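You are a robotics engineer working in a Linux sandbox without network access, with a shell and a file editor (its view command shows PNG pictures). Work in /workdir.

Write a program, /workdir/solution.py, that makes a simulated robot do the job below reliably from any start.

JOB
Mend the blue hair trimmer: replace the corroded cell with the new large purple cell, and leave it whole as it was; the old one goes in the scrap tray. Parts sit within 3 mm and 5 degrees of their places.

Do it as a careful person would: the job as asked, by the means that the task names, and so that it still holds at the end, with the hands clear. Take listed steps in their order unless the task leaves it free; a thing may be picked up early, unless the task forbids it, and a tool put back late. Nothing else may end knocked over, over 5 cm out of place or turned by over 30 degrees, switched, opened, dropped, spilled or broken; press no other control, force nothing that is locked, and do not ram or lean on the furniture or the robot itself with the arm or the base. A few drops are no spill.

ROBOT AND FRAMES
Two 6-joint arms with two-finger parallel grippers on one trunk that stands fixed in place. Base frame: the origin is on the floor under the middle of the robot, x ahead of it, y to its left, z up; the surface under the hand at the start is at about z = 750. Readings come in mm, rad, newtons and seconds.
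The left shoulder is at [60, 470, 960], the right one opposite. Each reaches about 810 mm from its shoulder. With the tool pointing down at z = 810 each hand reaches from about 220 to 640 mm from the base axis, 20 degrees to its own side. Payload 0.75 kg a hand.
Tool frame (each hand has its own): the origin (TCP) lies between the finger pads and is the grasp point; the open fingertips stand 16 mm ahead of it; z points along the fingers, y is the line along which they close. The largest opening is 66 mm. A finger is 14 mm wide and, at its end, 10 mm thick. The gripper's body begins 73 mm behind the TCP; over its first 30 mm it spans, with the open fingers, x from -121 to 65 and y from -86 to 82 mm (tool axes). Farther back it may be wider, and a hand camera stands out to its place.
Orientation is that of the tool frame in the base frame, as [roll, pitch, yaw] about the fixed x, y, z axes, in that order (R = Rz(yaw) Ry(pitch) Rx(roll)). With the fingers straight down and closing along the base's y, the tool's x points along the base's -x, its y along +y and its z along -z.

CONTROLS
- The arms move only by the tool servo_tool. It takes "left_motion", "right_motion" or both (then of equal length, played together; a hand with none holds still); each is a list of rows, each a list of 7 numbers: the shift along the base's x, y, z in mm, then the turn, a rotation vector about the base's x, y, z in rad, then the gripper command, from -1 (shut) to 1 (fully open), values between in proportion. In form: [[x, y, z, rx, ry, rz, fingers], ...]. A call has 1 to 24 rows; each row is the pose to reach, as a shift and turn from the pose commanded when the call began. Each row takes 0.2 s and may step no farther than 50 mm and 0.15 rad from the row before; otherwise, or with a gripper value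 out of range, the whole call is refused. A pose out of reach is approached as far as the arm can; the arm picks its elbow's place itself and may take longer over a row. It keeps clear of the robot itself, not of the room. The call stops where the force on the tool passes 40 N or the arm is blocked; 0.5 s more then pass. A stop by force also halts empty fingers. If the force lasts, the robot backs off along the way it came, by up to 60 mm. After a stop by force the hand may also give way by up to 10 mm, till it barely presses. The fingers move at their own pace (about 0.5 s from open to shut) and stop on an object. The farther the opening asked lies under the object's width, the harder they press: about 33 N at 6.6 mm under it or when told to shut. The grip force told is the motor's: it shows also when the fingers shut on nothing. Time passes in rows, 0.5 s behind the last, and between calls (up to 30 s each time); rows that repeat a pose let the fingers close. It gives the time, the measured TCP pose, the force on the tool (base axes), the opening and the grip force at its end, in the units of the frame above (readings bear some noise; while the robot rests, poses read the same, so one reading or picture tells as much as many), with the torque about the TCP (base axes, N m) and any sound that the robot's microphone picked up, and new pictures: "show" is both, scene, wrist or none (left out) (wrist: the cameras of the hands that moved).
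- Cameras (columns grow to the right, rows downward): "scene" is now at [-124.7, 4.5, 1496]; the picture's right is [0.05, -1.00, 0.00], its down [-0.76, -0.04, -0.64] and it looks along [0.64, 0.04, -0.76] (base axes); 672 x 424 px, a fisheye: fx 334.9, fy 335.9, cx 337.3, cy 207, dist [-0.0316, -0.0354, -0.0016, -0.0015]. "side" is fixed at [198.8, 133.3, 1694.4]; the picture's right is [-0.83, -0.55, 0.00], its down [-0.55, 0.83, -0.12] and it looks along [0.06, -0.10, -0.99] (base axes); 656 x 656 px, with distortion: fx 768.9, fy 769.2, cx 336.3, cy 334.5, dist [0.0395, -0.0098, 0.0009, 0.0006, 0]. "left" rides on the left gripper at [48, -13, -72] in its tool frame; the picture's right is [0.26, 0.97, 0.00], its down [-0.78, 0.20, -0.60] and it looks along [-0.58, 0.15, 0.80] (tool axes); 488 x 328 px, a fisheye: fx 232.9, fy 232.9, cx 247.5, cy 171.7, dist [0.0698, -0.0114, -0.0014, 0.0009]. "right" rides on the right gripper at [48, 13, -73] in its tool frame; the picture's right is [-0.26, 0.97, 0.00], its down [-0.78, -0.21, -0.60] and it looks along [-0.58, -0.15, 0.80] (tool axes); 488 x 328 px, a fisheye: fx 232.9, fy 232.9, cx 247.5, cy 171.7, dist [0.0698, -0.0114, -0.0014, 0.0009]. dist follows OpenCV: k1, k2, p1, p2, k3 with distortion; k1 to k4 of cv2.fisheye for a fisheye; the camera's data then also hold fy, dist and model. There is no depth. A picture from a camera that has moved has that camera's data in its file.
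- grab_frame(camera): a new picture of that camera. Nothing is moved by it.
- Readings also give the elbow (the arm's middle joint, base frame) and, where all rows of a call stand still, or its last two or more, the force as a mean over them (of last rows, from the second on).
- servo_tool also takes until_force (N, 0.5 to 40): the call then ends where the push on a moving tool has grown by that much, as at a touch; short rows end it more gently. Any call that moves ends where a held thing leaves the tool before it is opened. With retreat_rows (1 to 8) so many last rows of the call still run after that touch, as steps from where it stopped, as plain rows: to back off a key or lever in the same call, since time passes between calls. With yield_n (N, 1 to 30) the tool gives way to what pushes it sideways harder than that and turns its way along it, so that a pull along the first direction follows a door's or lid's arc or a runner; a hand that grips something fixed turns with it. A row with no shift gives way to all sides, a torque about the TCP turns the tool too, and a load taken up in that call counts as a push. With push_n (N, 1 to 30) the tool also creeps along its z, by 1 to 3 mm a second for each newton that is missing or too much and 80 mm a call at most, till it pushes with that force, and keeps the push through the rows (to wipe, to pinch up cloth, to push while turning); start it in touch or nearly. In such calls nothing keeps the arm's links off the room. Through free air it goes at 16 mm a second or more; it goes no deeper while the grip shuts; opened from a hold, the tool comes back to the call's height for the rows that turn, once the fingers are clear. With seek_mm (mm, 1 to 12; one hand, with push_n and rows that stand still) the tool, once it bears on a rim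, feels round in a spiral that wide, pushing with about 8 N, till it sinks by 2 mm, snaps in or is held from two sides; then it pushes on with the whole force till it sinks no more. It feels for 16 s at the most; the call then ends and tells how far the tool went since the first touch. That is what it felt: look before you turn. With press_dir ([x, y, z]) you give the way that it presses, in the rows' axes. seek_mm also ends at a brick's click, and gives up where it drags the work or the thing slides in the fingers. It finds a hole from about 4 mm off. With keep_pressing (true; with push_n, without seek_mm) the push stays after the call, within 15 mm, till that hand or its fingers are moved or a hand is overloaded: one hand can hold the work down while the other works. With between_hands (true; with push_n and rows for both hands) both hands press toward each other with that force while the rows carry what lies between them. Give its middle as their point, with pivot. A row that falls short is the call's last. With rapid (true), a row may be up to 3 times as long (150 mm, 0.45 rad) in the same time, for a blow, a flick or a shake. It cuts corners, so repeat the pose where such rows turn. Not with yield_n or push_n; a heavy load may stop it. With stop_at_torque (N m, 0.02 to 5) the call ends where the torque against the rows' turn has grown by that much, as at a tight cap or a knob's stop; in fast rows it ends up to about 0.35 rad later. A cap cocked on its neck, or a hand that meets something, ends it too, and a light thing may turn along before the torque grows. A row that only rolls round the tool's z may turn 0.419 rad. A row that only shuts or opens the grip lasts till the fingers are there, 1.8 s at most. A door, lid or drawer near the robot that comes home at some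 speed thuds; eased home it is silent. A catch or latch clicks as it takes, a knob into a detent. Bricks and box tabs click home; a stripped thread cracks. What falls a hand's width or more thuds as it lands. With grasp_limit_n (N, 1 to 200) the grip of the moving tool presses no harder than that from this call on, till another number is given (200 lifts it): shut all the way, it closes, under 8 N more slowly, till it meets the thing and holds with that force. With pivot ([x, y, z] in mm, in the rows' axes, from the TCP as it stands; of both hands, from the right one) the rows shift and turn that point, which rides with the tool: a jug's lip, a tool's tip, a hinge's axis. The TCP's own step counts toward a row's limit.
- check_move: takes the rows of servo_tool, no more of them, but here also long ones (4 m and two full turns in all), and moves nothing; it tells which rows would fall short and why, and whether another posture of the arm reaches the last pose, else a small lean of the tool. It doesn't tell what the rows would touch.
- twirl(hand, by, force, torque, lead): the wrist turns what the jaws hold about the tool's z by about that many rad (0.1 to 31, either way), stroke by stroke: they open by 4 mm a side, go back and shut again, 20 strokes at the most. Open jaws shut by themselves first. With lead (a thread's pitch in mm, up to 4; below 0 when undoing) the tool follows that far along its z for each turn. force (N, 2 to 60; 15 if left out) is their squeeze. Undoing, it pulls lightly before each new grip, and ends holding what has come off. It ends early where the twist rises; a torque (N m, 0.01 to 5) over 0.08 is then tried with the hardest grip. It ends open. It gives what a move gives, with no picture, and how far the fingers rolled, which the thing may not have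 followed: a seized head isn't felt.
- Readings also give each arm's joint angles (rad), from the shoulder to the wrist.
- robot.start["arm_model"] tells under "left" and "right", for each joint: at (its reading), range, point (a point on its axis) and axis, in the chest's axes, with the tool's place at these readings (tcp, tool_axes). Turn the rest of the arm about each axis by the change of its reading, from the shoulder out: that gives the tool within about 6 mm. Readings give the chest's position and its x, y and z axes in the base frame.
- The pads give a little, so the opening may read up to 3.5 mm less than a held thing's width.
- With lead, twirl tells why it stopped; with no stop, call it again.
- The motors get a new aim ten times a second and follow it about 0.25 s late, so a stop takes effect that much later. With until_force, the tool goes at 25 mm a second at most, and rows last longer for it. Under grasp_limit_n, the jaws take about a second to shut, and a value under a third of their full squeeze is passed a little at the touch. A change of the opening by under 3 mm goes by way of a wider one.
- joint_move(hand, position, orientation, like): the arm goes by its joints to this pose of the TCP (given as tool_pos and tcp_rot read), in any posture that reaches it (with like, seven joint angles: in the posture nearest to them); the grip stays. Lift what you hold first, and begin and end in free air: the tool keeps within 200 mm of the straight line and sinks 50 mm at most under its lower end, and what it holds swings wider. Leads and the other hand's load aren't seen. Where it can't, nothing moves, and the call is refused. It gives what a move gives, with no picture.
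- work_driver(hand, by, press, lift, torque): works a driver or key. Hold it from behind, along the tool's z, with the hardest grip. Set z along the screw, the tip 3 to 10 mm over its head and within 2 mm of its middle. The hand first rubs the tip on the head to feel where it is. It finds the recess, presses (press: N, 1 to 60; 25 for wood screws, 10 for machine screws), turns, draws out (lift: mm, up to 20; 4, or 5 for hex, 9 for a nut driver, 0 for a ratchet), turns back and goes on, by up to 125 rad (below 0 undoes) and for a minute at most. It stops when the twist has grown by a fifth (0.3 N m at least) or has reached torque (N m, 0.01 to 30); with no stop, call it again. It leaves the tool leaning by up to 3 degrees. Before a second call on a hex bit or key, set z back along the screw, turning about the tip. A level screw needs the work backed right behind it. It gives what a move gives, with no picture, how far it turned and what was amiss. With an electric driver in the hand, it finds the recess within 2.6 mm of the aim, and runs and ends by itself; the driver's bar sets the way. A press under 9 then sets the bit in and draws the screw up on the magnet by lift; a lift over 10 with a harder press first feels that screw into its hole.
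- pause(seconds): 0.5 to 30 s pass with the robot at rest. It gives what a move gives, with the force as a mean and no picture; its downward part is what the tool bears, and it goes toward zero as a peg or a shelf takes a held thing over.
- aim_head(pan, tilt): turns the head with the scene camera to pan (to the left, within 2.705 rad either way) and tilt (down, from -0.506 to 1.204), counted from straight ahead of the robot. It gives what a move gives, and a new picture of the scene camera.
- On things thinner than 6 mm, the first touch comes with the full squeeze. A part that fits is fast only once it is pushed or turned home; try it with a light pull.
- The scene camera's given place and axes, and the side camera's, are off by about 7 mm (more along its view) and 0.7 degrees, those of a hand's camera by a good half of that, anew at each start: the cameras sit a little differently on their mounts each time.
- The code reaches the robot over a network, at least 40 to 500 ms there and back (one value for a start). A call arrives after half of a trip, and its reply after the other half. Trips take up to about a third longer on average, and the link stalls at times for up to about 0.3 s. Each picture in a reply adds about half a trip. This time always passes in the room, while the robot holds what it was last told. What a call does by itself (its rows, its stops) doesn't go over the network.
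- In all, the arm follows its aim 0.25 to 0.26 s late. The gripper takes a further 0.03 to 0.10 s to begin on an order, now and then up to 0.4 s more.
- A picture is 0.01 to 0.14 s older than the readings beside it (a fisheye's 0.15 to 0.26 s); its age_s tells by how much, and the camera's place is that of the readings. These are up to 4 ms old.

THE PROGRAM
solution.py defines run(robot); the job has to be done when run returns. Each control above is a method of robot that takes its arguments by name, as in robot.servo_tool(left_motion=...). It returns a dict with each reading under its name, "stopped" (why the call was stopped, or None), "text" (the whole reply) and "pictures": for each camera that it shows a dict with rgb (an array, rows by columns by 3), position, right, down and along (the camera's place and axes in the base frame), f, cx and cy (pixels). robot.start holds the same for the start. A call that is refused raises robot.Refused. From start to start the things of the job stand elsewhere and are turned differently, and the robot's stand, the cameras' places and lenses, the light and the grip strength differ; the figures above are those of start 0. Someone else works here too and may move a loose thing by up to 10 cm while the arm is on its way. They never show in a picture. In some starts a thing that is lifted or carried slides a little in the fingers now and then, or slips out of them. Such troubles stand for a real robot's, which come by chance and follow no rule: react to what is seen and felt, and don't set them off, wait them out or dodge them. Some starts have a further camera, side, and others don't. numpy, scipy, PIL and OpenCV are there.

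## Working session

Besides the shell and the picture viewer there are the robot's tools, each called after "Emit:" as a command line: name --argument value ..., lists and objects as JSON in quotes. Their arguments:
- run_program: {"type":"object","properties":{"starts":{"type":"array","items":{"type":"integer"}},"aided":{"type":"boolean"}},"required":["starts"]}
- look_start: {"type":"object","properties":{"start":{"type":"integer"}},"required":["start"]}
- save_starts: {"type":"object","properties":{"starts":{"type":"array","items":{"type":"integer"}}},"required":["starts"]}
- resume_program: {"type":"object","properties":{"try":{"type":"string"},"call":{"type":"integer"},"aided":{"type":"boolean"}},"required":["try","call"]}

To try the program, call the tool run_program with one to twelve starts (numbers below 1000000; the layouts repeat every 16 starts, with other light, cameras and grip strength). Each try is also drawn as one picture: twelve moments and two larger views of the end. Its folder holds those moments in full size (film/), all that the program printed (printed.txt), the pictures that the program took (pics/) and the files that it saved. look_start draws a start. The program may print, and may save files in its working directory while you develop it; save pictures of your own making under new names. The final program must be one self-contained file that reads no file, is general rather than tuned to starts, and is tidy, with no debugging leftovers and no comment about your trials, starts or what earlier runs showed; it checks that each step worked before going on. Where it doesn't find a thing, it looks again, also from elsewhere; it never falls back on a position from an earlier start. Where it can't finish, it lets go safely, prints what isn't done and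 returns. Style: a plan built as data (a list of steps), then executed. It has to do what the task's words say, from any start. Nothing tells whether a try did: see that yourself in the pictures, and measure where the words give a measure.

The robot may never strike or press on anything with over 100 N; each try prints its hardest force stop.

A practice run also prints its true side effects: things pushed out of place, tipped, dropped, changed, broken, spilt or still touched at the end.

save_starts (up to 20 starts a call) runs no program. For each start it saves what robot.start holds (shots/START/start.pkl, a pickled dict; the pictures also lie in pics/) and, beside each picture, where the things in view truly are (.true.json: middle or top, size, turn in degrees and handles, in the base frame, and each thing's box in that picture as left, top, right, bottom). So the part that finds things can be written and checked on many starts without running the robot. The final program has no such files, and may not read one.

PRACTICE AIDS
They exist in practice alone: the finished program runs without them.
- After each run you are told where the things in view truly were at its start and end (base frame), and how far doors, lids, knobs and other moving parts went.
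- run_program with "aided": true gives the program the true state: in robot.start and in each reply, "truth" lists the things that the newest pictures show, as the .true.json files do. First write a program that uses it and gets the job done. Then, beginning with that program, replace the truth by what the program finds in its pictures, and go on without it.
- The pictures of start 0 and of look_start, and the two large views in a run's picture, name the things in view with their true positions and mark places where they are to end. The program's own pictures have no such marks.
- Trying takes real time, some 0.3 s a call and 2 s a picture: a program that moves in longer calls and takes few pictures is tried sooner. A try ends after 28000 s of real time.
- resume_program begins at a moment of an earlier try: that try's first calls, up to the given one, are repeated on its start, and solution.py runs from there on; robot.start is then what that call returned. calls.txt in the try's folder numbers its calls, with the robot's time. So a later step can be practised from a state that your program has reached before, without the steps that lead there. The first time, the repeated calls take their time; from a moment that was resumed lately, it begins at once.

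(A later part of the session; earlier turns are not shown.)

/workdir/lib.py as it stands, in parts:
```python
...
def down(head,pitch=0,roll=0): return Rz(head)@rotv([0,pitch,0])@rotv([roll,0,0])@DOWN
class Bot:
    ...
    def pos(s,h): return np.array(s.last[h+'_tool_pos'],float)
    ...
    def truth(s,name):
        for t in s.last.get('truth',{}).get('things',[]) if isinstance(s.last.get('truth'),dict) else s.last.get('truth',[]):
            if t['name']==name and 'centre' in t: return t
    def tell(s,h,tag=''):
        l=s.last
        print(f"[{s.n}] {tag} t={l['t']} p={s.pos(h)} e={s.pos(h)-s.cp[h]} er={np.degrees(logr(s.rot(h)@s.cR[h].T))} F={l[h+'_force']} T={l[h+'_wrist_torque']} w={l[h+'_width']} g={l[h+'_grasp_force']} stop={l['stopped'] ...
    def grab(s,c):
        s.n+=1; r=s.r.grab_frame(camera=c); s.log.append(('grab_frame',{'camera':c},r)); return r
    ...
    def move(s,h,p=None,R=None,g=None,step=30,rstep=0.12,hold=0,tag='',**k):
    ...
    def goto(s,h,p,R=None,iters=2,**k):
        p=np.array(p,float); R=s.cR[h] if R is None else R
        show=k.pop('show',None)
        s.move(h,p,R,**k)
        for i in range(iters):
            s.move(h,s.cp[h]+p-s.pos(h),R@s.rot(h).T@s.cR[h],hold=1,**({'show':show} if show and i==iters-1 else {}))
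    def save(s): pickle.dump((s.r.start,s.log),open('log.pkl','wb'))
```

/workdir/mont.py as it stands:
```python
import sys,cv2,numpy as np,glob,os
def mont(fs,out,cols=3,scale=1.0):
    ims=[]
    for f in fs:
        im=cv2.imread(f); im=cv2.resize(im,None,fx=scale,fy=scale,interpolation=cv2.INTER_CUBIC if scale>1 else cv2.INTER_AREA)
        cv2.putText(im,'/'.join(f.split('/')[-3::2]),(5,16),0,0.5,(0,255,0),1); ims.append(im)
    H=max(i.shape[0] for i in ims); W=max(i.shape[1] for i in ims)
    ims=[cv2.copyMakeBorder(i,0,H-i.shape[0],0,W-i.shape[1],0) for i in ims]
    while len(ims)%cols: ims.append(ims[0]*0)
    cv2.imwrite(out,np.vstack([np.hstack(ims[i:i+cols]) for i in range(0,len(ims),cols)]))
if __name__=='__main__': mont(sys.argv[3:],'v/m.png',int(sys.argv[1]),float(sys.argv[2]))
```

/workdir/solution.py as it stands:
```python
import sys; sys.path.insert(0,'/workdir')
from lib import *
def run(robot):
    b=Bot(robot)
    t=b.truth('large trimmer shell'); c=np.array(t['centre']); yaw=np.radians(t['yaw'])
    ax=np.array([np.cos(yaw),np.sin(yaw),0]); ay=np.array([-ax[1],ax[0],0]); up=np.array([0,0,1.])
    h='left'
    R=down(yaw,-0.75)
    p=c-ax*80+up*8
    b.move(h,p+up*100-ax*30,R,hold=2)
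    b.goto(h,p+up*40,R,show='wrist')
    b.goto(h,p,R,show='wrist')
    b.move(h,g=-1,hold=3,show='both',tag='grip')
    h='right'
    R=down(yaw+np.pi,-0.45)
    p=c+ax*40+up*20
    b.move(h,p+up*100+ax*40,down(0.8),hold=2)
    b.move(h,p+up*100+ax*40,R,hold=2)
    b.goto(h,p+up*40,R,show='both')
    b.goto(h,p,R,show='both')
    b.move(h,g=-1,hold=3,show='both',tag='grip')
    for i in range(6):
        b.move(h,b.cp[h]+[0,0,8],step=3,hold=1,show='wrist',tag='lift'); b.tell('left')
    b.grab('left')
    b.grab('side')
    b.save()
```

Emit:
run_program --starts '[1]' --aided true

```text
start 1: the program ran to its end; ended at 40 s after 25 calls; force stops 0; side effects: tr body is still touched; picture: runs/004_start1/film.png
truly, at the start (base frame, mm): large trimmer shell middle [475.0, 71.0, 764.0], turned -90.0 degrees; large purple cell middle [374.0, 96.0, 759.0], turned 171.0 degrees; blue trimmer cover middle [475.0, 54.0, 769.0], turned -90.0 degrees; scrap tray top [380.0, -185.0, 754.0], turned -90.0 degrees; new parts tray middle [375.0, 220.0, 756.0], turned -90.0 degrees; scrap tray middle [380.0, -185.0, 762.0], turned -90.0 degrees; cell charger plug middle [625.0, 327.0, 806.0], turned 0.0 degrees; cell charger cord middle [634.0, 235.0, 757.0]; battery cell middle [605.0, -80.0, 759.0], turned 180.0 degrees; charger button middle [658.0, 120.0, 775.0], slid to -0.0 (shut 0.0, open 1.0); flux brush middle [568.0, -253.0, 754.0], turned -92.0 degrees; battery cell middle [605.0, -38.0, 759.0], turned 180.0 degrees; spare cell tray middle [605.0, -40.0, 754.0], turned 90.0 degrees; battery cell middle [605.0, 4.0, 759.0], turned 180.0 degrees; brass wool pot middle [634.0, -168.0, 766.0], turned 90.0 degrees; cell charger middle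 [670.0, 90.0, 768.0], turned -90.0 degrees
truly, at the end (base frame, mm): large trimmer shell middle [490.0, 66.0, 764.0], turned -87.0 degrees; large purple cell middle [374.0, 96.0, 759.0], turned 171.0 degrees; blue trimmer cover middle [491.0, 49.0, 770.0], turned -87.0 degrees; scrap tray top [380.0, -185.0, 754.0], turned -90.0 degrees; new parts tray middle [375.0, 220.0, 756.0], turned -90.0 degrees; battery cell middle [605.0, 4.0, 759.0], turned 180.0 degrees; battery cell middle [605.0, -38.0, 759.0], turned 180.0 degrees; spare cell tray middle [605.0, -40.0, 754.0], turned 90.0 degrees; cell charger cord middle [634.0, 235.0, 757.0]; charger button middle [658.0, 120.0, 775.0], slid to -0.0 (shut 0.0, open 1.0); battery cell middle [605.0, -80.0, 759.0], turned 180.0 degrees; cell charger middle [670.0, 90.0, 768.0], turned -90.0 degrees; cell charger plug middle [625.0, 327.0, 806.0], turned 0.0 degrees; scrap tray middle [380.0, -185.0, 762.0], turned -90.0 degrees; brass wool pot middle [634.0, -168.0, 766.0], turned 90.0 degrees; cell tester middle [725.0, -35.0, 764.0], turned -90.0 degrees
truly, parts that move: charger button slides from 0 (shut) to 1 (open) mm: -0 at the start, -0 to -0 on the way, -0 at the end; cell charger spring contact slides from -1 (shut) to 2 (open) mm: -0.6 at the start, -0.6 to -0.6 on the way, -0.6 at the end
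1.  820.7] e=[-31.6 -22.4  22.5] er=[-0.11  5.79 -7.06] F=[4.5, 4.4, -0.1] T=[-0.07, 0.14, 0.09] w=65.9 g=0.1 stop=None []
[14]  t=23.8 p=[448.1   6.7 804.4] e=[-26.9 -24.3  20.4] er=[-0.61  4.71 -6.81] F=[8.0, 7.7, 0.5] T=[-0.06, -0.11, 0.11] w=65.9 g=0.0 stop=None []
[15]  t=25.2 p=[477.4  32.6 801.2] e=[-24.5 -22.7  37.6] er=[ 1.05  4.71 -7.88] F=[-7.7, -7.8, 9.2] T=[0.0, -0.29, -0.17] w=65.6 g=0.0 stop=None []
[16]  t=26.5 p=[480.1  33.8 799.9] e=[-19.4 -19.9  53.5] er=[ 1.94  3.42 -7.75] F=[-7.6, -9.1, 17.6] T=[-0.07, -0.59, -0.27] w=65.5 g=0.1 stop=None []
[17] grip t=28.7 p=[484.7  32.  801.4] e=[-14.8 -21.7  55. ] er=[ 2.55  3.1  -8.08] F=[-1.3, -4.3, 17.2] T=[-0.04, -0.05, -0.01] w=0.0 g=25.2 stop=None []
[18] lift t=30.6 p=[484.1  31.4 801.4] e=[-15.4 -22.3  47. ] er=[ 2.24  3.43 -8.26] F=[-0.9, -2.3, 12.4] T=[0.11, -0.13, -0.04] w=0.0 g=25.6 stop=None []
[18]  t=30.6 p=[481.9 157.4 770.2] e=[ 2.8  8.6 -3.2] er=[0.05 0.86 0.03] F=[0.1, 1.1, -0.8] T=[0.16, -0.13, 0.05] w=39.3 g=30.7 stop=None []
[19] lift t=32.2 p=[482.3  29.8 801.6] e=[-17.2 -23.9  39.2] er=[ 1.74  3.91 -8.31] F=[1.4, -0.2, 9.5] T=[0.11, -0.14, -0.05] w=0.0 g=25.4 stop=None []
[19]  t=32.2 p=[480.7 155.7 770.3] e=[ 1.6  6.9 -3.1] er=[ 0.05  0.9  -0.23] F=[-1.6, 1.6, 1.3] T=[0.13, -0.12, -0.04] w=39.3 g=30.8 stop=None []
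[20] lift t=33.9 p=[480.4  28.1 801.7] e=[-19.1 -25.6  31.3] er=[ 0.96  4.42 -8.24] F=[1.2, 0.3, 5.9] T=[0.13, -0.15, -0.03] w=0.0 g=25.9 stop=None []
[20]  t=33.9 p=[479.2 153.7 770. ] e=[ 0.1  4.9 -3.4] er=[-0.06  0.86 -0.48] F=[-0.7, 0.8, 0.9] T=[0.09, -0.13, -0.06] w=39.3 g=31.3 stop=None []
[21] lift t=35.6 p=[478.1  26.2 801.9] e=[-21.4 -27.5  23.5] er=[ 0.23  4.9  -8.25] F=[3.6, 1.7, 3.0] T=[0.12, -0.11, -0.05] w=0.0 g=26.1 stop=None []
[21]  t=35.6 p=[477.6 151.7 770.5] e=[-1.5  2.9 -2.9] er=[-0.06  0.86 -0.77] F=[-0.1, 0.7, 1.3] T=[0.05, -0.1, -0.1] w=39.3 g=31.1 stop=None []
[22] lift t=37.2 p=[474.6  25.1 802.1] e=[-24.9 -28.6  15.7] er=[-0.5   5.48 -7.99] F=[2.8, 1.0, 0.7] T=[0.1, -0.1, -0.01] w=0.0 g=26.0 stop=None []
[22]  t=37.2 p=[477.  151.1 770.4] e=[-2.1  2.3 -3. ] er=[-0.06  0.86 -0.88] F=[-0.7, 0.5, 1.1] T=[0.09, -0.09, -0.07] w=39.3 g=31.3 stop=None []
[23] lift t=38.9 p=[467.1  27.4 802.9] e=[-32.4 -26.3   8.5] er=[-1.27  6.17 -7.35] F=[2.1, 2.0, -2.4] T=[0.08, 0.0, -0.02] w=0.0 g=25.9 stop=None []
[23]  t=38.9 p=[477.  151.1 770.4] e=[-2.1  2.3 -3. ] er=[-0.06  0.95 -0.79] F=[0.1, 0.5, 0.5] T=[0.09, -0.07, -0.07] w=39.3 g=31.5 stop=None []
```

```bash
cd /workdir; head -16 runs/004_start1/printed.txt | cut -c1-220; ls runs/004_start1/pics/*.png | tr '\n' ' '; python3 - <<'E'
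import cv2,glob,numpy as np
fs=sorted(glob.glob('runs/004_start1/pics/*'))
a=cv2.imread([f for f in fs if f.endswith('side.png')][-1])
sc=[f for f in fs if f.endswith('scene.png')]
b=cv2.resize(cv2.imread(sc[-2])[0:164,200:500],None,fx=2,fy=2,interpolation=cv2.INTER_CUBIC)
c=cv2.resize(cv2.imread(sc[-1])[0:164,200:500],None,fx=2,fy=2,interpolation=cv2.INTER_CUBIC)
cv2.imwrite('v/m.png',np.hstack([a,np.vstack([b,c])]))
E
```

```text
[1]  t=4.1 p=[471.5 181.7 870.4] e=[-3.5  0.7 -1.6] er=[-0.07  1.32 -0.25] F=[-3.8, 1.9, 0.8] T=[0.09, -0.09, 0.09] w=66.2 g=0.1 stop=None []
[2]  t=5.5 p=[470.5 153.8 812.3] e=[-4.5  2.8  0.3] er=[ 0.04  1.62 -0.58] F=[-4.0, 2.7, 1.4] T=[0.01, 0.05, -0.07] w=66.2 g=0.1 stop=None []
[3]  t=6.6 p=[475.8 150.8 811.3] e=[-3.7  2.6 -0.4] er=[-0.01  1.69 -0.63] F=[-3.4, 2.4, 0.8] T=[-0.01, 0.05, -0.06] w=66.2 g=0.0 stop=None []
[4]  t=7.8 p=[476.  150.7 811.4] e=[-2.7  2.3 -1. ] er=[-0.07  1.75 -0.79] F=[-1.9, 1.2, 0.4] T=[-0.02, 0.08, -0.06] w=66.2 g=0.1 stop=None []
[5]  t=9.3 p=[470.7 151.9 771.4] e=[-4.3  0.9 -0.6] er=[-0.    1.32 -0.82] F=[-3.0, 2.4, 2.5] T=[0.07, 0.01, -0.05] w=66.2 g=0.0 stop=None []
[6]  t=10.4 p=[475.2 152.3 771.2] e=[-4.1  2.2 -1.4] er=[-0.12  1.68 -0.75] F=[-2.5, 1.9, 1.4] T=[0.01, 0.07, -0.1] w=66.2 g=0.1 stop=None []
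[7]  t=11.6 p=[476.2 152.3 770.8] e=[-2.9  3.5 -2.6] er=[-0.18  1.75 -0.74] F=[-1.5, 1.7, 1.7] T=[-0.08, 0.04, -0.06] w=66.2 g=0.1 stop=None []
[8] grip t=13.4 p=[476.8 151.1 770.6] e=[-2.3  2.3 -2.8] er=[-0.06  1.32 -0.68] F=[0.7, 0.2, 1.3] T=[-0.08, 0.01, -0.16] w=40.0 g=33.1 stop=None []
[9]  t=15.8 p=[446.2 -31.  908. ] e=[-28.8 -22.   24. ] er=[-0.16  0.93 -8.85] F=[-2.8, -3.2, 0.1] T=[0.03, -0.06, -0.02] w=65.9 g=0.0 stop=None []
[10]  t=18.6 p=[445.  -30.6 895.9] e=[-30.  -21.6  11.9] er=[-1.25  5.94 -7.57] F=[6.8, 5.1, -0.5] T=[-0.1, 0.09, 0.05] w=65.9 g=0.1 stop=None []
[11]  t=19.9 p=[443.6   6.2 850.3] e=[-31.4 -24.8  26.3] er=[-0.46  5.32 -7.43] F=[-5.0, -4.3, 0.1] T=[-0.09, 0.09, 0.07] w=65.9 g=0.0 stop=None []
[12]  t=21.3 p=[474.   33.4 823.5] e=[-32.4 -22.4  25.8] er=[-0.25  5.63 -7.29] F=[-5.1, -6.0, 1.5] T=[0.02, 0.09, 0.05] w=65.9 g=0.0 stop=None []
[13]  t=22.4 p=[475.8  31.  820.7] e=[-31.6 -22.4  22.5] er=[-0.11  5.79 -7.06] F=[4.5, 4.4, -0.1] T=[-0.07, 0.14, 0.09] w=65.9 g=0.1 stop=None []
[14]  t=23.8 p=[448.1   6.7 804.4] e=[-26.9 -24.3  20.4] er=[-0.61  4.71 -6.81] F=[8.0, 7.7, 0.5] T=[-0.06, -0.11, 0.11] w=65.9 g=0.0 stop=None []
[15]  t=25.2 p=[477.4  32.6 801.2] e=[-24.5 -22.7  37.6] er=[ 1.05  4.71 -7.88] F=[-7.7, -7.8, 9.2] T=[0.0, -0.29, -0.17] w=65.6 g=0.0 stop=None []
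[16]  t=26.5 p=[480.1  33.8 799.9] e=[-19.4 -19.9  53.5] er=[ 1.94  3.42 -7.75] F=[-7.6, -9.1, 17.6] T=[-0.07, -0.59, -0.27] w=65.5 g=0.1 stop=None []
runs/004_start1/pics/000_left.png runs/004_start1/pics/000_right.png runs/004_start1/pics/000_scene.png runs/004_start1/pics/000_side.png runs/004_start1/pics/005_left.png runs/004_start1/pics/008_left.png runs/004_start1/pics/010_left.png runs/004_start1/pics/010_scene.png runs/004_start1/pics/016_right.png runs/004_start1/pics/016_scene.png runs/004_start1/pics/019_right.png runs/004_start1/pics/019_scene.png runs/004_start1/pics/020_right.png runs/004_start1/pics/020_scene.png runs/004_start1/pics/021_right.png runs/004_start1/pics/022_right.png runs/004_start1/pics/023_right.png runs/004_start1/pics/025_right.png runs/004_start1/pics/026_right.png runs/004_start1/pics/027_right.png runs/004_start1/pics/028_left.png runs/004_start1/pics/030_side.png 
```

View /workdir/v/m.png

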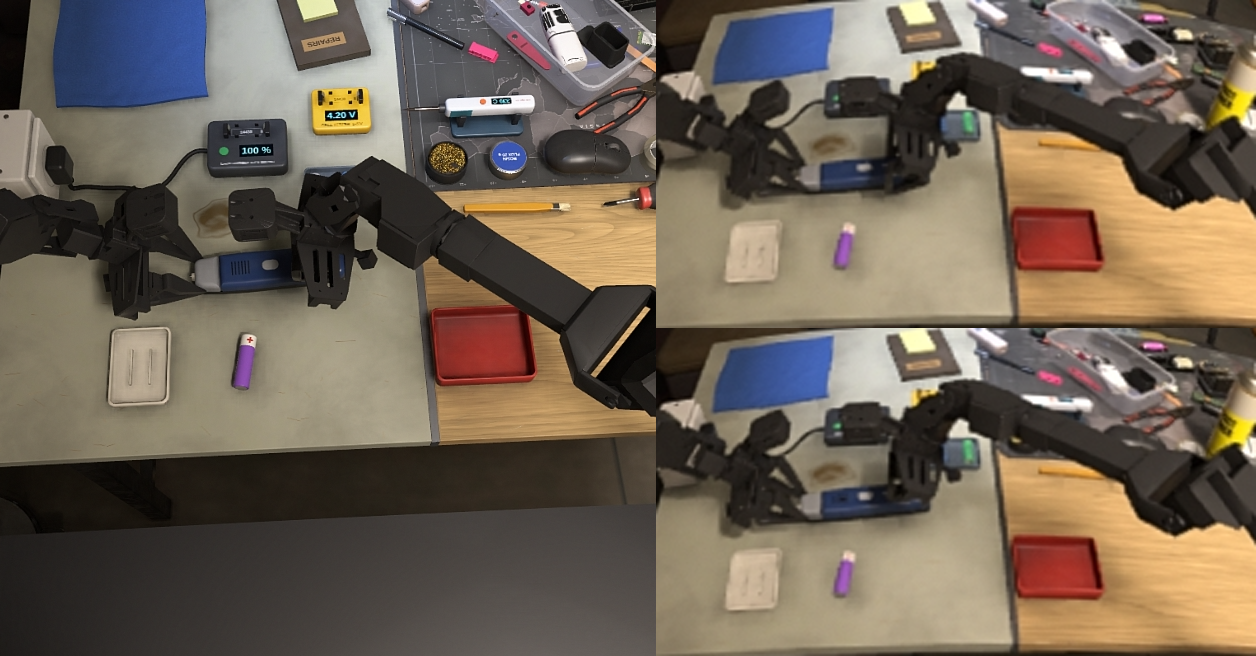

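```bash
cd /workdir; python3 - <<'E'
import pickle
st,log=pickle.load(open('runs/004_start1/log.pkl','rb'))
print(st['text'])
for i in [7,8,9]:
    f,k,r=log[i]; print(i+1,{a:(b[-1] if 'motion' in a else b) for a,b in k.items()}); print(r['text']); print([x for x in r])
print(log[-1][2].keys(), log[-1][2]['text'])
E
python3 mont.py 3 1.0 runs/004_start1/pics/{005_left,008_left,010_left,016_right,019_right,028_left}.png
```

```text
t: 0.0
left_tool_pos: [355.0, 218.7, 987.6]
left_tcp_rot: [3.133, -0.014, 3.141]
left_force: [0.8, 1.0, -0.3]
left_wrist_torque: [-0.01, -0.02, -0.03]
left_width: 66.2
left_grasp_force: 0.0
left_joint angles: [0.705, 0.129, 0.0, 1.653, 0.003, 1.377, 0.702]
left_elbow: [134.1, 407.8, 1247.7]
right_tool_pos: [332.5, -115.4, 1032.4]
right_tcp_rot: [-3.131, -0.012, -3.136]
right_force: [-0.3, 0.3, -0.2]
right_wrist_torque: [0.01, 0.01, 0.03]
right_width: 65.9
right_grasp_force: 0.0
right_joint angles: [0.915, 0.318, 0.0, 1.234, 0.003, 1.606, 0.909]
right_elbow: [151.1, -351.6, 1228.4]
chest position: [-0.1, -0.0, 959.9]
chest axes: [[1.0, 0.0, 0.0], [0.0, 1.0, 0.0], [0.0, 0.0, 1.0]]
head pan, tilt: [-0.026, 1.201]
8 {'left_motion': [0.0, 0.0, 0.0, 0.0, 0.0, 0.0, -1], 'show': 'both'}
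t: 13.4
left_tool_pos: [476.8, 151.1, 770.6]
left_tcp_rot: [3.133, 0.749, 1.566]
left_force: [0.7, 0.2, 1.3]
left_mean force: [-0.65, 0.37, 1.21]
left_wrist_torque: [-0.08, 0.01, -0.16]
left_width: 40.0
left_grasp_force: 33.1
left_joint angles: [0.415, 0.759, 0.0, 1.632, 1.126, 0.757, -2.021]
left_elbow: [288.9, 368.0, 1136.2]
right_tool_pos: [332.1, -115.6, 1032.3]
right_tcp_rot: [-3.131, -0.014, -3.138]
right_force: [-1.6, -3.4, -1.9]
right_mean force: [-1.94, -2.49, -1.81]
right_wrist_torque: [0.09, -0.08, 0.02]
right_width: 65.9
right_grasp_force: 0.1
right_joint angles: [0.913, 0.318, 0.0, 1.234, 0.005, 1.607, 0.909]
right_elbow: [151.1, -351.6, 1228.4]
left joints allow a turn about the tool's z of: [1.047, -5.061]
chest position: [-0.1, -0.0, 959.9]
chest axes: [[1.0, 0.0, 0.0], [0.0, 1.0, 0.0], [0.0, 0.0, 1.0]]
head pan, tilt: [-0.026, 1.201]
['stopped', 'text', 't', 'left_tool_pos', 'left_tcp_rot', 'left_force', 'left_mean force', 'left_wrist_torque', 'left_width', 'left_grasp_force', 'left_joint angles', 'left_elbow', 'right_tool_pos', 'right_tcp_rot', 'right_force', 'right_mean force', 'right_wrist_torque', 'right_width', 'right_grasp_force', 'right_joint angles', 'right_elbow', "left joints allow a turn about the tool's z of", 'chest position', 'chest axes', 'head pan, tilt', 'truth', 'pictures']
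9 {'right_motion': [142.5, 106.4, -148.4000000000001, 0.014835625819616671, -0.007071788001147504, 0.7943264649868497, 1.0]}
t: 15.8
left_tool_pos: [476.9, 150.9, 770.6]
left_tcp_rot: [3.131, 0.749, 1.566]
left_force: [0.9, -0.3, 1.1]
left_wrist_torque: [-0.02, 0.0, -0.12]
left_width: 40.0
left_grasp_force: 32.2
left_joint angles: [0.415, 0.759, 0.0, 1.632, 1.126, 0.756, -2.021]
left_elbow: [288.9, 368.0, 1136.2]
right_tool_pos: [446.2, -31.0, 908.0]
right_tcp_rot: [3.133, -0.014, -2.496]
right_force: [-2.8, -3.2, 0.1]
right_wrist_torque: [0.03, -0.06, -0.02]
right_width: 65.9
right_grasp_force: 0.0
right_joint angles: [0.845, 1.087, 0.0, 0.279, 0.012, 1.787, 0.201]
right_elbow: [254.9, -252.0, 1046.5]
right hand out of reach, approached as far as the arm can: row 7 (row 7: the arm is stretched; short by 15.0 mm and 0.052 rad)
right joints allow a turn about the tool's z of: [2.793, -3.142]
chest position: [-0.1, -0.0, 959.9]
chest axes: [[1.0, 0.0, 0.0], [0.0, 1.0, 0.0], [0.0, 0.0, 1.0]]
head pan, tilt: [-0.026, 1.201]
['stopped', 'text', 't', 'left_tool_pos', 'left_tcp_rot', 'left_force', 'left_wrist_torque', 'left_width', 'left_grasp_force', 'left_joint angles', 'left_elbow', 'right_tool_pos', 'right_tcp_rot', 'right_force', 'right_wrist_torque', 'right_width', 'right_grasp_force', 'right_joint angles', 'right_elbow', 'right hand out of reach, approached as far as the arm can', "right joints allow a turn about the tool's z of", 'chest position', 'chest axes', 'head pan, tilt', 'truth', 'pictures']
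10 {'right_motion': [0.0, 0.0, 0.0, 0.42734948633860775, -0.1733695509894067, 0.7574845245778653, 1.0]}
t: 18.6
left_tool_pos: [476.9, 150.8, 770.6]
left_tcp_rot: [3.131, 0.749, 1.566]
left_force: [0.4, 0.4, 0.5]
left_mean force: [0.35, 0.33, 0.98]
left_wrist_torque: [-0.02, -0.03, -0.12]
left_width: 40.0
left_grasp_force: 32.9
left_joint angles: [0.415, 0.759, 0.0, 1.632, 1.126, 0.756, -2.021]
left_elbow: [288.9, 368.0, 1136.2]
right_tool_pos: [445.0, -30.6, 895.9]
right_tcp_rot: [3.03, 0.419, -1.75]
right_force: [6.8, 5.1, -0.5]
right_mean force: [6.28, 5.94, -0.75]
right_wrist_torque: [-0.1, 0.09, 0.05]
right_width: 65.9
right_grasp_force: 0.1
right_joint angles: [0.737, 0.703, 0.0, 1.115, 0.387, 1.087, -0.82]
right_elbow: [237.2, -310.2, 1147.8]
right joints allow a turn about the tool's z of: [3.84, -2.094]
chest position: [-0.1, -0.0, 959.9]
chest axes: [[1.0, 0.0, 0.0], [0.0, 1.0, 0.0], [0.0, 0.0, 1.0]]
head pan, tilt: [-0.026, 1.201]
['stopped', 'text', 't', 'left_tool_pos', 'left_tcp_rot', 'left_force', 'left_mean force', 'left_wrist_torque', 'left_width', 'left_grasp_force', 'left_joint angles', 'left_elbow', 'right_tool_pos', 'right_tcp_rot', 'right_force', 'right_mean force', 'right_wrist_torque', 'right_width', 'right_grasp_force', 'right_joint angles', 'right_elbow', "right joints allow a turn about the tool's z of", 'chest position', 'chest axes', 'head pan, tilt', 'truth', 'pictures']
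dict_keys(['stopped', 'text', 'taken', 'truth', 'pictures']) taken
```

View /workdir/v/m.png

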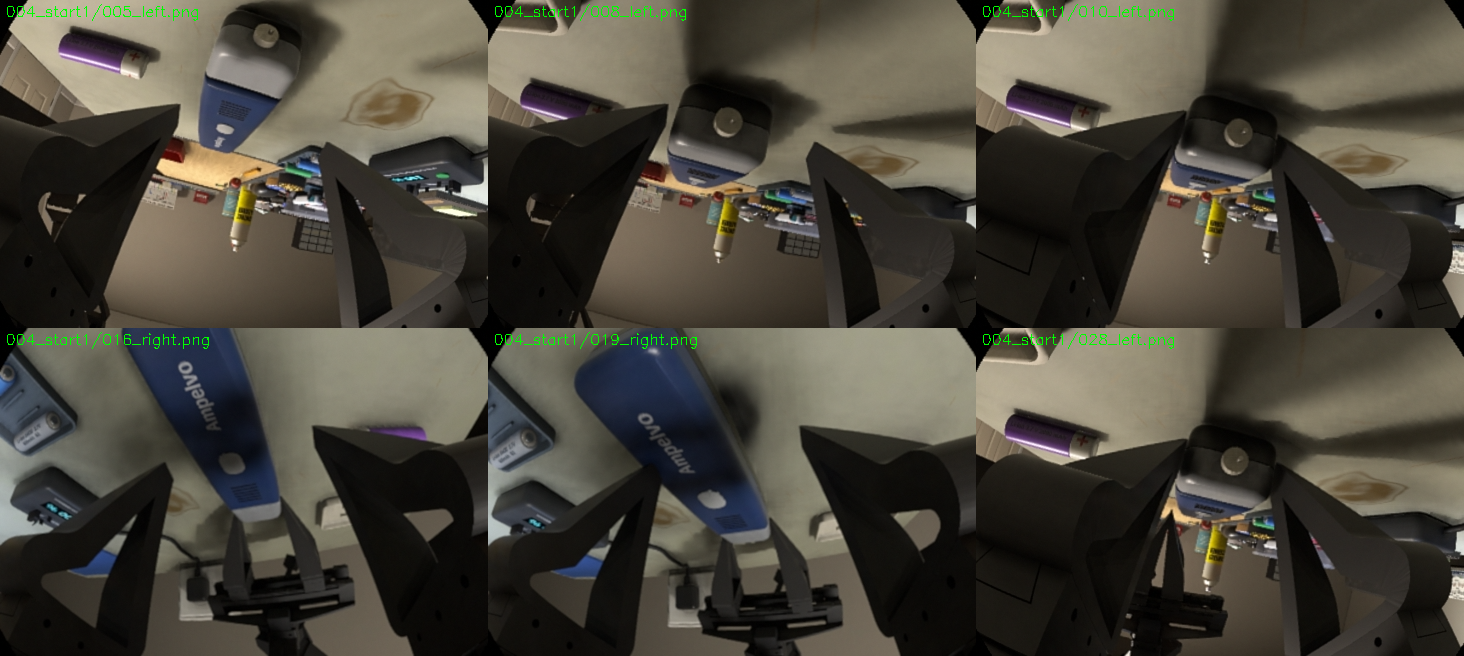

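```bash
cd /workdir; python3 - <<'E'
s=open('lib.py').read()
s=s.replace("if not x.startswith(('left','right','t:','chest','head'))","if not x.startswith(('left_','right_','t:','chest','head')) and 'joints allow' not in x")
s=s.replace("F={l[h+'_force']}","F={np.round(l.get(h+'_mean force',l[h+'_force']),1)}")
open('lib.py','w').write(s)
s=open('solution.py').read()
s=s.replace("b.move(h,p+up*100+ax*40,down(0.8),hold=2)","b.move(h,[330,-200,950],down(0.8),hold=2)")
s=s.replace("p=c+ax*40+up*20","p=c+ax*20+up*18")
s=s.replace("p=c-ax*80+up*8","p=c-ax*78+up*7")
open('solution.py','w').write(s)
E
```

```text
(no output)
```

Emit:
run_program --starts '[4]' --aided true

```text
start 4: the program ran to its end; ended at 41 s after 25 calls; force stops 0; side effects: tr body is still touched; tr cover is still touched; picture: runs/005_start4/film.png
truly, at the start (base frame, mm): large trimmer shell middle [353.0, 22.0, 764.0], turned -104.0 degrees; large purple cell middle [251.0, -60.0, 759.0], turned 76.0 degrees; blue trimmer cover middle [349.0, 5.0, 769.0], turned -104.0 degrees; scrap tray top [280.0, -185.0, 754.0], turned -90.0 degrees; scrap tray middle [280.0, -185.0, 762.0], turned -90.0 degrees; new parts tray middle [275.0, 220.0, 756.0], turned -90.0 degrees; flux brush middle [468.0, -253.0, 754.0], turned -92.0 degrees; flux tin lid middle [534.0, -248.0, 768.0], turned 90.0 degrees; brass wool pot middle [534.0, -168.0, 766.0], turned 90.0 degrees; flux tin middle [534.0, -248.0, 761.0], turned 90.0 degrees; battery cell middle [505.0, 4.0, 759.0], turned -180.0 degrees; charger button middle [558.0, 120.0, 775.0], slid to -0.0 (shut 0.0, open 1.0); battery cell middle [505.0, -80.0, 759.0], turned -180.0 degrees; computer mouse middle [535.0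, -350.0, 772.0], turned 174.0 degrees; cordless soldering iron middle [604.0, -200.0, 784.0], turned 90.0 degrees; battery cell middle [505.0, -38.0, 759.0], turned -180.0 degrees
truly, at the end (base frame, mm): large trimmer shell middle [349.0, 13.0, 783.0], turned -107.0 degrees; large purple cell middle [251.0, -60.0, 759.0], turned 76.0 degrees; blue trimmer cover middle [344.0, -2.0, 792.0], turned -107.0 degrees; scrap tray top [280.0, -185.0, 754.0], turned -90.0 degrees; battery cell middle [505.0, 4.0, 759.0], turned -180.0 degrees; new parts tray middle [275.0, 220.0, 756.0], turned -90.0 degrees; battery cell middle [505.0, -38.0, 759.0], turned -180.0 degrees; spare cell tray middle [505.0, -40.0, 754.0], turned 90.0 degrees; battery cell middle [505.0, -80.0, 759.0], turned -180.0 degrees; charger button middle [558.0, 120.0, 775.0], slid to -0.0 (shut 0.0, open 1.0); scrap tray middle [280.0, -185.0, 762.0], turned -90.0 degrees; cell charger middle [570.0, 90.0, 768.0], turned -90.0 degrees; cell charger spring contact middle [587.0, 112.0, 780.0], slid to -0.6 (shut -1.0, open 2.0); cell charger cord middle [534.0, 235.0, 757.0]; brass wool pot middle [534.0, -168.0, 766.0], turned 90.0 degrees; cell charger plug middle [525.0, 327.0, 806.0], turned 0.0 degrees
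truly, parts that move: charger button slides from 0 (shut) to 1 (open) mm: -0 at the start, -0 to -0 on the way, -0 at the end; cell charger spring contact slides from -1 (shut) to 2 (open) mm: -0.6 at the start, -0.6 to -0.6 on the way, -0.6 at the end; cell tester spring contact slides from -1 (shut) to 2 (open) mm: -0.6 at the start, -0.6 to -0.6 on the way, -0.6 at the end
-0.4 ] er=[0.05 1.19 0.64] F=[-0.4 -0.9  0.6] T=[-0.04, -0.01, 0.07] w=66.1 g=0.1 stop=None []
[14]  t=24.6 p=[347.    0.8 786.6] e=[-1.16 -1.79  4.6 ] er=[0.42 0.73 0.57] F=[0.3 0.8 1.3] T=[-0.05, 0.08, 0.07] w=66.1 g=0.0 stop=None []
[15]  t=25.8 p=[348.1  -0.2 778.8] e=[-1.22 -4.59  1.4 ] er=[0.35 1.15 0.59] F=[-0.6 -2.4  1.3] T=[-0.04, 0.12, 0.05] w=66.1 g=0.0 stop=None []
[16]  t=27.0 p=[346.9   1.2 779.2] e=[-2.48 -5.98 -1.4 ] er=[-0.15  1.08  0.51] F=[-2.5 -3.   2.2] T=[-0.04, 0.04, -0.04] w=66.1 g=0.0 stop=None []
[17] grip t=29.1 p=[353.   -1.  779.6] e=[ 3.62 -8.18 -1.  ] er=[-0.15  1.03 -0.72] F=[-1.5 -4.4  2.3] T=[-0.01, 0.14, -0.04] w=46.2 g=22.0 stop=None []
[18] lift t=31.0 p=[352.1  -1.5 779.7] e=[ 2.72 -8.68 -8.9 ] er=[-0.49  1.29 -0.88] F=[ 0.9 -0.9 -2.7] T=[0.19, -0.21, -0.2] w=46.1 g=21.6 stop=None []
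[18]  t=31.0 p=[371.   95.1 771.2] e=[-2.31  0.65  4.4 ] er=[-0.08  1.29 -0.82] F=[-1.   0.   3.7] T=[-0.11, 0.08, -0.03] w=41.7 g=22.0 stop=None []
[19] lift t=32.7 p=[350.2  -3.  780. ] e=[  0.82 -10.18 -16.6 ] er=[-1.18  1.81 -1.08] F=[ 1.5  2.2 -5. ] T=[0.13, -0.24, -0.24] w=46.2 g=21.2 stop=None []
[19]  t=32.7 p=[369.2  93.4 771.4] e=[-4.11 -1.05  4.6 ] er=[-0.01  1.58 -0.7 ] F=[-0.9 -1.3  3.3] T=[-0.08, 0.1, 0.06] w=41.7 g=21.8 stop=None []
[20] lift t=34.5 p=[349.   -4.4 782.6] e=[ -0.38 -11.58 -22.  ] er=[-1.39  2.57 -1.11] F=[ 3.6  3.3 -8.3] T=[-0.03, -0.15, -0.19] w=45.8 g=21.5 stop=None []
[20]  t=34.5 p=[368.4  92.2 771.5] e=[-4.91 -2.25  4.7 ] er=[-0.14  1.53 -0.86] F=[-2.   1.3  6.4] T=[-0.13, -0.02, 0.12] w=41.7 g=22.2 stop=None []
[21] lift t=36.2 p=[348.3  -4.9 787.5] e=[ -1.08 -12.08 -25.1 ] er=[-1.61  3.02 -1.41] F=[ 4.7  4.9 -8.8] T=[0.02, 0.11, -0.3] w=46.2 g=21.2 stop=None []
[21]  t=36.2 p=[367.8  91.3 772.3] e=[-5.51 -3.15  5.5 ] er=[-0.34  1.44 -1.08] F=[-2.8 -0.2  8.3] T=[-0.18, -0.07, 0.1] w=41.7 g=21.6 stop=None []
[22] lift t=38.0 p=[347.9  -5.5 794.9] e=[ -1.48 -12.68 -25.7 ] er=[-1.72  3.23 -1.86] F=[ 4.3  3.9 -9.3] T=[-0.02, 0.1, -0.36] w=45.5 g=20.4 stop=None []
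[22]  t=38.0 p=[367.2  90.4 773.2] e=[-6.11 -4.05  6.4 ] er=[-0.43  1.55 -1.1 ] F=[-2.4 -0.2  6.5] T=[-0.15, -0.11, 0.22] w=41.4 g=21.5 stop=None []
[23] lift t=39.7 p=[347.9  -5.7 802. ] e=[ -1.48 -12.88 -26.6 ] er=[-1.72  3.23 -1.86] F=[ 3.9  4.1 -9.1] T=[-0.04, 0.1, -0.4] w=45.7 g=20.3 stop=None []
[23]  t=39.7 p=[366.7  89.6 773.9] e=[-6.61 -4.85  7.1 ] er=[-0.64  1.65 -1.03] F=[-3.5 -1.   9.1] T=[-0.16, -0.08, 0.14] w=41.4 g=21.4 stop=None []
```

```bash
cd /workdir; R=runs/005_start4/pics; python3 mont.py 3 1.0 $(ls $R/*right.png | sed -n '3,4p;7p;10p') $(ls $R/*left.png | tail -2); python3 - <<'E'
import pickle
st,log=pickle.load(open('runs/005_start4/log.pkl','rb'))
print([t for t in log[-1][2]['truth'] if 'trimmer' in t['name']])
E
```

```text
[{'name': 'large trimmer shell', 'centre': [349.0, 13.0, 782.0], 'size': [188.0, 46.0, 28.0], 'yaw': -107.0, 'tilt': 13, 'foot_top_z': [747.0, 818.0]}, {'name': 'blue trimmer cover', 'centre': [344.0, -2.0, 792.0], 'size': [153.0, 46.0, 19.0], 'yaw': -107.0, 'tilt': 13, 'foot_top_z': [765.0, 819.0]}]
```

View /workdir/v/m.png

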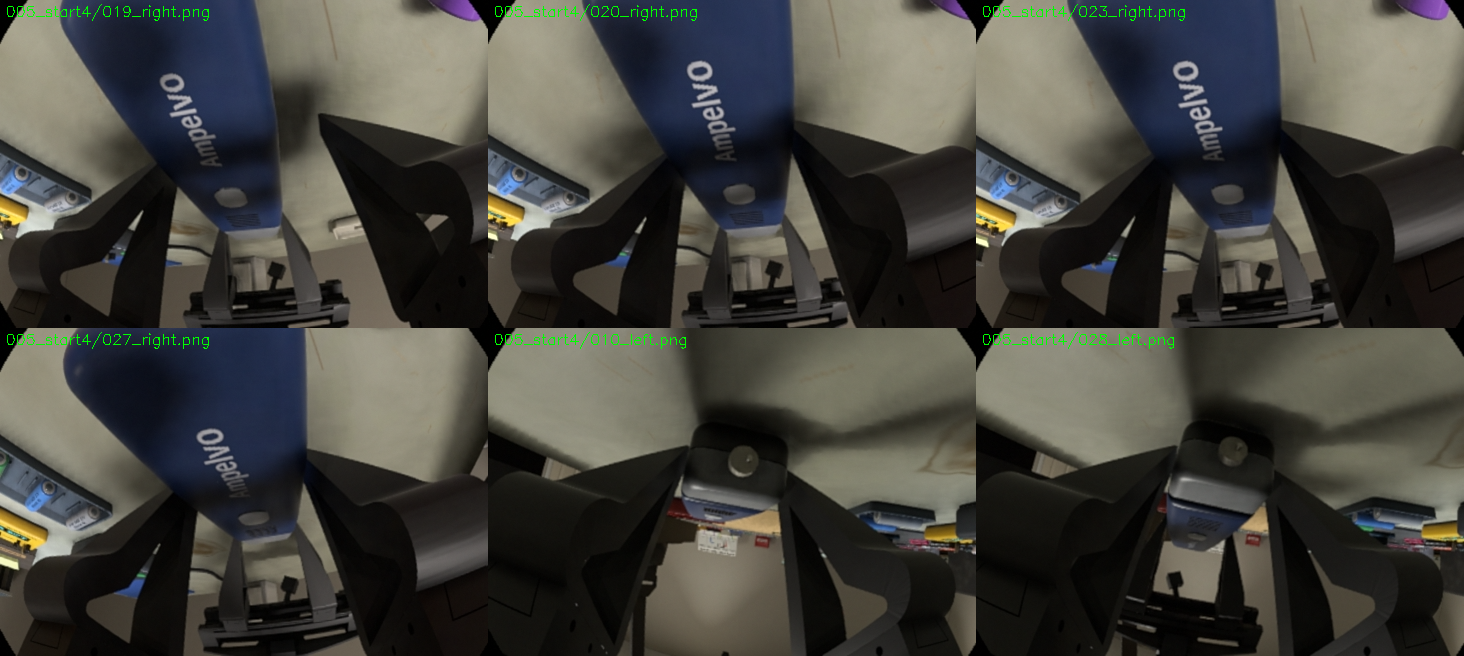

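```bash
cd /workdir; cat > solution.py <<'E'
import sys; sys.path.insert(0,'/workdir')
from lib import *
def tr(b):
    for n in ('large trimmer shell','blue trimmer cover'):
        t=b.truth(n)
        if t: print('    ',n,t['centre'],t['yaw'],t['tilt'])
def run(robot):
    b=Bot(robot)
    c=np.array([351,21,764.]); yaw=np.radians(-104)
    ax=np.array([np.cos(yaw),np.sin(yaw),0]); ay=np.array([-ax[1],ax[0],0]); up=np.array([0,0,1.])
    b.g['left']=-1
    h='right'
    R=down(yaw+np.pi,-0.45)
    p=c+ax*0+ay*4
    b.goto(h,p+up*50,R,g=-0.3,show='both'); tr(b)
    for i in range(5): b.move(h,b.cp[h]+[0,0,-6],step=3,hold=1,tag='touch')
    z0=b.pos(h)[2]
    b.move(h,b.cp[h]+[0,0,25],hold=1)
    b.move(h,g=1,hold=1)
    p[2]=z0-11
    b.goto(h,p,R,show='both'); tr(b)
    b.move(h,g=-1,hold=3,show='both',tag='grip'); tr(b)
    for i in range(6):
        b.move(h,b.cp[h]+[0,0,8],step=3,hold=1,show='wrist',tag='lift'); b.tell('left'); tr(b)
    b.grab('left')
    b.grab('side')
    b.save()
E
```

```text
(no output)
```

Emit:
resume_program --try "runs/005_start4" --call 13 --aided true

```text
start 4: the program ran to its end; ended at 53 s after 22 calls; force stops 0; side effects: tr body is still touched; tr cover is still touched; picture: runs/006_start4/film.png
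truly, at the start (base frame, mm): large trimmer shell middle [353.0, 22.0, 764.0], turned -104.0 degrees; large purple cell middle [251.0, -60.0, 759.0], turned 76.0 degrees; blue trimmer cover middle [349.0, 5.0, 769.0], turned -104.0 degrees; scrap tray top [280.0, -185.0, 754.0], turned -90.0 degrees; scrap tray middle [280.0, -185.0, 762.0], turned -90.0 degrees; new parts tray middle [275.0, 220.0, 756.0], turned -90.0 degrees; flux brush middle [468.0, -253.0, 754.0], turned -92.0 degrees; flux tin lid middle [534.0, -248.0, 768.0], turned 90.0 degrees; brass wool pot middle [534.0, -168.0, 766.0], turned 90.0 degrees; flux tin middle [534.0, -248.0, 761.0], turned 90.0 degrees; battery cell middle [505.0, 4.0, 759.0], turned -180.0 degrees; charger button middle [558.0, 120.0, 775.0], slid to -0.0 (shut 0.0, open 1.0); battery cell middle [505.0, -80.0, 759.0], turned -180.0 degrees; computer mouse middle [535.0, -350.0, 772.0], turned 174.0 degrees; cordless soldering iron middle [604.0, -200.0, 784.0], turned 90.0 degrees; battery cell middle [505.0, -38.0, 759.0], turned -180.0 degrees
truly, at the end (base frame, mm): large trimmer shell middle [351.0, 11.0, 782.0], turned -105.0 degrees; large purple cell middle [251.0, -60.0, 759.0], turned 76.0 degrees; blue trimmer cover middle [347.0, -4.0, 791.0], turned -105.0 degrees; scrap tray top [280.0, -185.0, 754.0], turned -90.0 degrees; battery cell middle [505.0, 4.0, 759.0], turned -180.0 degrees; new parts tray middle [275.0, 220.0, 756.0], turned -90.0 degrees; battery cell middle [505.0, -38.0, 759.0], turned -180.0 degrees; spare cell tray middle [505.0, -40.0, 754.0], turned 90.0 degrees; battery cell middle [505.0, -80.0, 759.0], turned -180.0 degrees; charger button middle [558.0, 120.0, 775.0],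 slid to -0.0 (shut 0.0, open 1.0); cell charger middle [570.0, 90.0, 768.0], turned -90.0 degrees; scrap tray middle [280.0, -185.0, 762.0], turned -90.0 degrees; cell charger spring contact middle [587.0, 112.0, 780.0], slid to -0.6 (shut -1.0, open 2.0); cell charger cord middle [534.0, 235.0, 757.0]; brass wool pot middle [534.0, -168.0, 766.0], turned 90.0 degrees; cell charger plug middle [525.0, 327.0, 806.0], turned 0.0 degrees
truly, parts that move: charger button slides from 0 (shut) to 1 (open) mm: -0 at the start, -0 to -0 on the way, -0 at the end; cell charger spring contact slides from -1 (shut) to 2 (open) mm: -0.6 at the start, -0.6 to -0.6 on the way, -0.6 at the end; cell tester spring contact slides from -1 (shut) to 2 (open) mm: -0.6 at the start, -0.6 to -0.6 on the way, -0.6 at the end
over [350.0, 4.0, 769.0] -106.0 0
[15] lift t=43.6 p=[359.   15.5 786.6] e=[ 4.26 -3.3  -8.4 ] er=[-0.17  0.03 -1.02] F=[ 2.1  1.9 -1.5] T=[0.65, -0.3, -0.16] w=46.3 g=22.0 stop=None []
[15]  t=43.6 p=[371.9  96.3 771.1] e=[-0.4 -0.2 -0.1] er=[-0.08  0.16 -0.01] F=[-0.8  0.7  3.1] T=[-0.37, 0.1, -0.04] w=41.5 g=21.9 stop=None []
     large trimmer shell [355.0, 20.0, 764.0] -106.0 0
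     blue trimmer cover [350.0, 3.0, 770.0] -106.0 0
[16] lift t=45.3 p=[357.4  14.  787.4] e=[  2.66  -4.8  -15.6 ] er=[-0.64  0.47 -1.1 ] F=[ 3.5  2.8 -5.7] T=[1.18, -0.43, -0.12] w=46.2 g=21.5 stop=None []
[16]  t=45.3 p=[370.4  94.5 771.3] e=[-1.9 -2.   0.1] er=[-0.2   0.4   0.19] F=[-0.5  0.4  1.4] T=[-0.99, 0.27, 0.05] w=41.5 g=21.9 stop=None []
     large trimmer shell [353.0, 18.0, 765.0] -106.0 1
     blue trimmer cover [349.0, 2.0, 771.0] -106.0 1
[17] lift t=47.1 p=[356.3  11.8 789.4] e=[  1.56  -7.   -21.6 ] er=[-1.27  0.8  -1.09] F=[ 2.4  2.  -9.2] T=[1.29, -0.54, -0.14] w=45.9 g=21.3 stop=None []
[17]  t=47.1 p=[369.1  92.8 772.2] e=[-3.2 -3.7  1. ] er=[-0.52  0.77  0.2 ] F=[-1.6  0.1  4. ] T=[-1.43, 0.45, 0.06] w=41.5 g=21.7 stop=None []
     large trimmer shell [352.0, 16.0, 767.0] -106.0 1
     blue trimmer cover [348.0, -1.0, 773.0] -106.0 1
[18] lift t=48.8 p=[355.3   9.8 791.5] e=[  0.56  -9.   -27.5 ] er=[-1.94  1.19 -0.88] F=[  3.    3.  -12.5] T=[1.38, -0.58, -0.16] w=45.7 g=21.0 stop=None []
[18]  t=48.8 p=[367.8  91.3 773.1] e=[-4.5 -5.2  1.9] er=[-0.74  1.08  0.19] F=[-1.7 -0.3  6.5] T=[-1.76, 0.57, -0.02] w=41.5 g=22.1 stop=None []
     large trimmer shell [351.0, 14.0, 769.0] -105.0 2
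     blue trimmer cover [347.0, -3.0, 775.0] -105.0 2
[19] lift t=50.5 p=[354.1   8.  795.4] e=[ -0.64 -10.8  -31.6 ] er=[-2.45  1.48 -0.7 ] F=[  1.9   2.5 -13.2] T=[1.24, -0.69, -0.13] w=45.7 g=20.9 stop=None []
[19]  t=50.5 p=[367.1  90.4 773.8] e=[-5.2 -6.1  2.6] er=[-0.81  1.3   0.39] F=[-2.3  0.2  7.5] T=[-1.7, 0.69, -0.04] w=41.2 g=21.1 stop=None []
     large trimmer shell [351.0, 12.0, 773.0] -105.0 5
     blue trimmer cover [346.0, -4.0, 780.0] -105.0 5
[20] lift t=52.3 p=[353.9   7.6 804.1] e=[ -0.84 -11.2  -30.9 ] er=[-2.62  1.75 -0.89] F=[  2.4   2.9 -11.2] T=[0.65, -0.38, -0.17] w=45.9 g=20.9 stop=None []
[20]  t=52.3 p=[367.3  90.3 774.1] e=[-5.  -6.2  2.9] er=[-0.81  1.3   0.39] F=[-2.5 -1.   5.2] T=[-1.01, 0.53, 0.02] w=41.0 g=20.7 stop=None []
     large trimmer shell [351.0, 11.0, 782.0] -105.0 12
     blue trimmer cover [346.0, -4.0, 790.0] -105.0 12
```

```bash
cd /workdir; grep -v '^     ' runs/006_start4/printed.txt | head -15 | cut -c1-200; R=runs/006_start4/pics; ls $R/*.png | tr '\n' ' ';  python3 mont.py 2 1.4 $(ls $R/*right.png | tail -8 | sed -n '1,2p;6p') $(ls $R/*left.png | tail -1)
```

```text
[1]  t=23.9 p=[355.1  16.5 813.3] e=[ 0.22 -3.53 -0.7 ] er=[ 0.02  0.08 -0.35] F=[-2.2 -3.7  1.3] T=[0.09, -0.05, -0.02] w=22.4 g=0.1 stop=None []
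[2]  t=25.0 p=[354.7  21.1 813.8] e=[ 0.04 -2.46 -0.9 ] er=[-0.02 -0.1  -0.26] F=[-3.4 -4.2  1.1] T=[0.1, -0.04, -0.05] w=22.4 g=0.0 stop=None []
[3]  t=26.2 p=[353.7  20.9 813.5] e=[-1.14 -1.6  -1.4 ] er=[-0.12  0.01 -0.04] F=[-3.6 -2.7  0.1] T=[0.07, -0.08, -0.03] w=22.4 g=0.1 stop=None []
[4] touch t=27.9 p=[353.4  21.5 808.5] e=[-1.44 -1.   -0.4 ] er=[-0.15  0.12  0.12] F=[-2.2 -2.   1.2] T=[-0.08, 0.04, 0.02] w=22.4 g=0.0 stop=None []
[5] touch t=29.3 p=[353.8  21.7 802.8] e=[-1.04 -0.8  -0.1 ] er=[-0.09  0.11  0.01] F=[-0.8 -2.3  1.1] T=[-0.11, 0.03, 0.04] w=22.4 g=0.1 stop=None []
[6] touch t=30.7 p=[354.7  23.1 800.8] e=[-0.14  0.6   3.9 ] er=[ 0.32 -0.15  0.05] F=[-2.1 -3.5  5.3] T=[0.05, 0.0, 0.1] w=22.5 g=0.4 stop=None []
[7] touch t=32.1 p=[355.7  24.4 800.5] e=[0.86 1.9  9.6 ] er=[ 0.74 -0.37  0.11] F=[-3.9 -5.6 11.4] T=[-0.18, 0.21, 0.12] w=23.0 g=0.6 stop=None []
[8] touch t=33.5 p=[357.   25.4 800.2] e=[ 2.16  2.9  15.3 ] er=[ 1.21 -0.59 -0.06] F=[-6.  -9.8 18.3] T=[-0.19, 0.31, 0.17] w=23.1 g=1.3 stop=None []
[9]  t=34.8 p=[353.4  22.2 800.6] e=[-1.44 -0.3  -9.3 ] er=[-0.25  0.41  0.07] F=[0.3 1.5 0.6] T=[0.12, -0.05, -0.06] w=22.7 g=0.2 stop=None []
[10]  t=36.1 p=[353.6  20.8 800.1] e=[-1.24 -1.7  -9.8 ] er=[-0.58  0.5  -0.27] F=[ 0.6  1.  -1. ] T=[0.06, -0.02, -0.04] w=66.2 g=0.1 stop=None []
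[11]  t=37.2 p=[355.3  22.8 793.9] e=[0.42 2.77 4.7 ] er=[ 0.46 -0.3   0.43] F=[-0.4  0.5  2.9] T=[0.15, -0.07, 0.1] w=66.2 g=0.0 stop=None []
[12]  t=38.4 p=[354.6  18.5 786.7] e=[0.14 1.24 2.2 ] er=[ 0.22 -0.05  0.01] F=[-0.9  1.   1.2] T=[-0.1, 0.1, 0.0] w=66.2 g=0.1 stop=None []
[13]  t=39.6 p=[354.8  18.4 786.5] e=[ 0.06 -0.4  -0.5 ] er=[-0.01  0.2  -0.4 ] F=[-0.7 -0.4  0. ] T=[-0.04, 0.04, -0.01] w=66.2 g=0.1 stop=None []
[14] grip t=41.7 p=[359.3  15.9 786.5] e=[ 4.56 -2.9  -0.5 ] er=[ 0.07  0.02 -0.76] F=[ 0.4 -0.6  2.6] T=[0.01, 0.14, 0.03] w=46.3 g=22.1 stop=None []
[15] lift t=43.6 p=[359.   15.5 786.6] e=[ 4.26 -3.3  -8.4 ] er=[-0.17  0.03 -1.02] F=[ 2.1  1.9 -1.5] T=[0.65, -0.3, -0.16] w=46.3 g=22.0 stop=None []
runs/006_start4/pics/017_right.png runs/006_start4/pics/017_scene.png runs/006_start4/pics/020_right.png runs/006_start4/pics/020_scene.png runs/006_start4/pics/032_right.png runs/006_start4/pics/032_scene.png runs/006_start4/pics/033_right.png runs/006_start4/pics/033_scene.png runs/006_start4/pics/034_right.png runs/006_start4/pics/035_right.png runs/006_start4/pics/036_right.png runs/006_start4/pics/038_right.png runs/006_start4/pics/039_right.png runs/006_start4/pics/040_right.png runs/006_start4/pics/041_left.png runs/006_start4/pics/043_side.png 
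```

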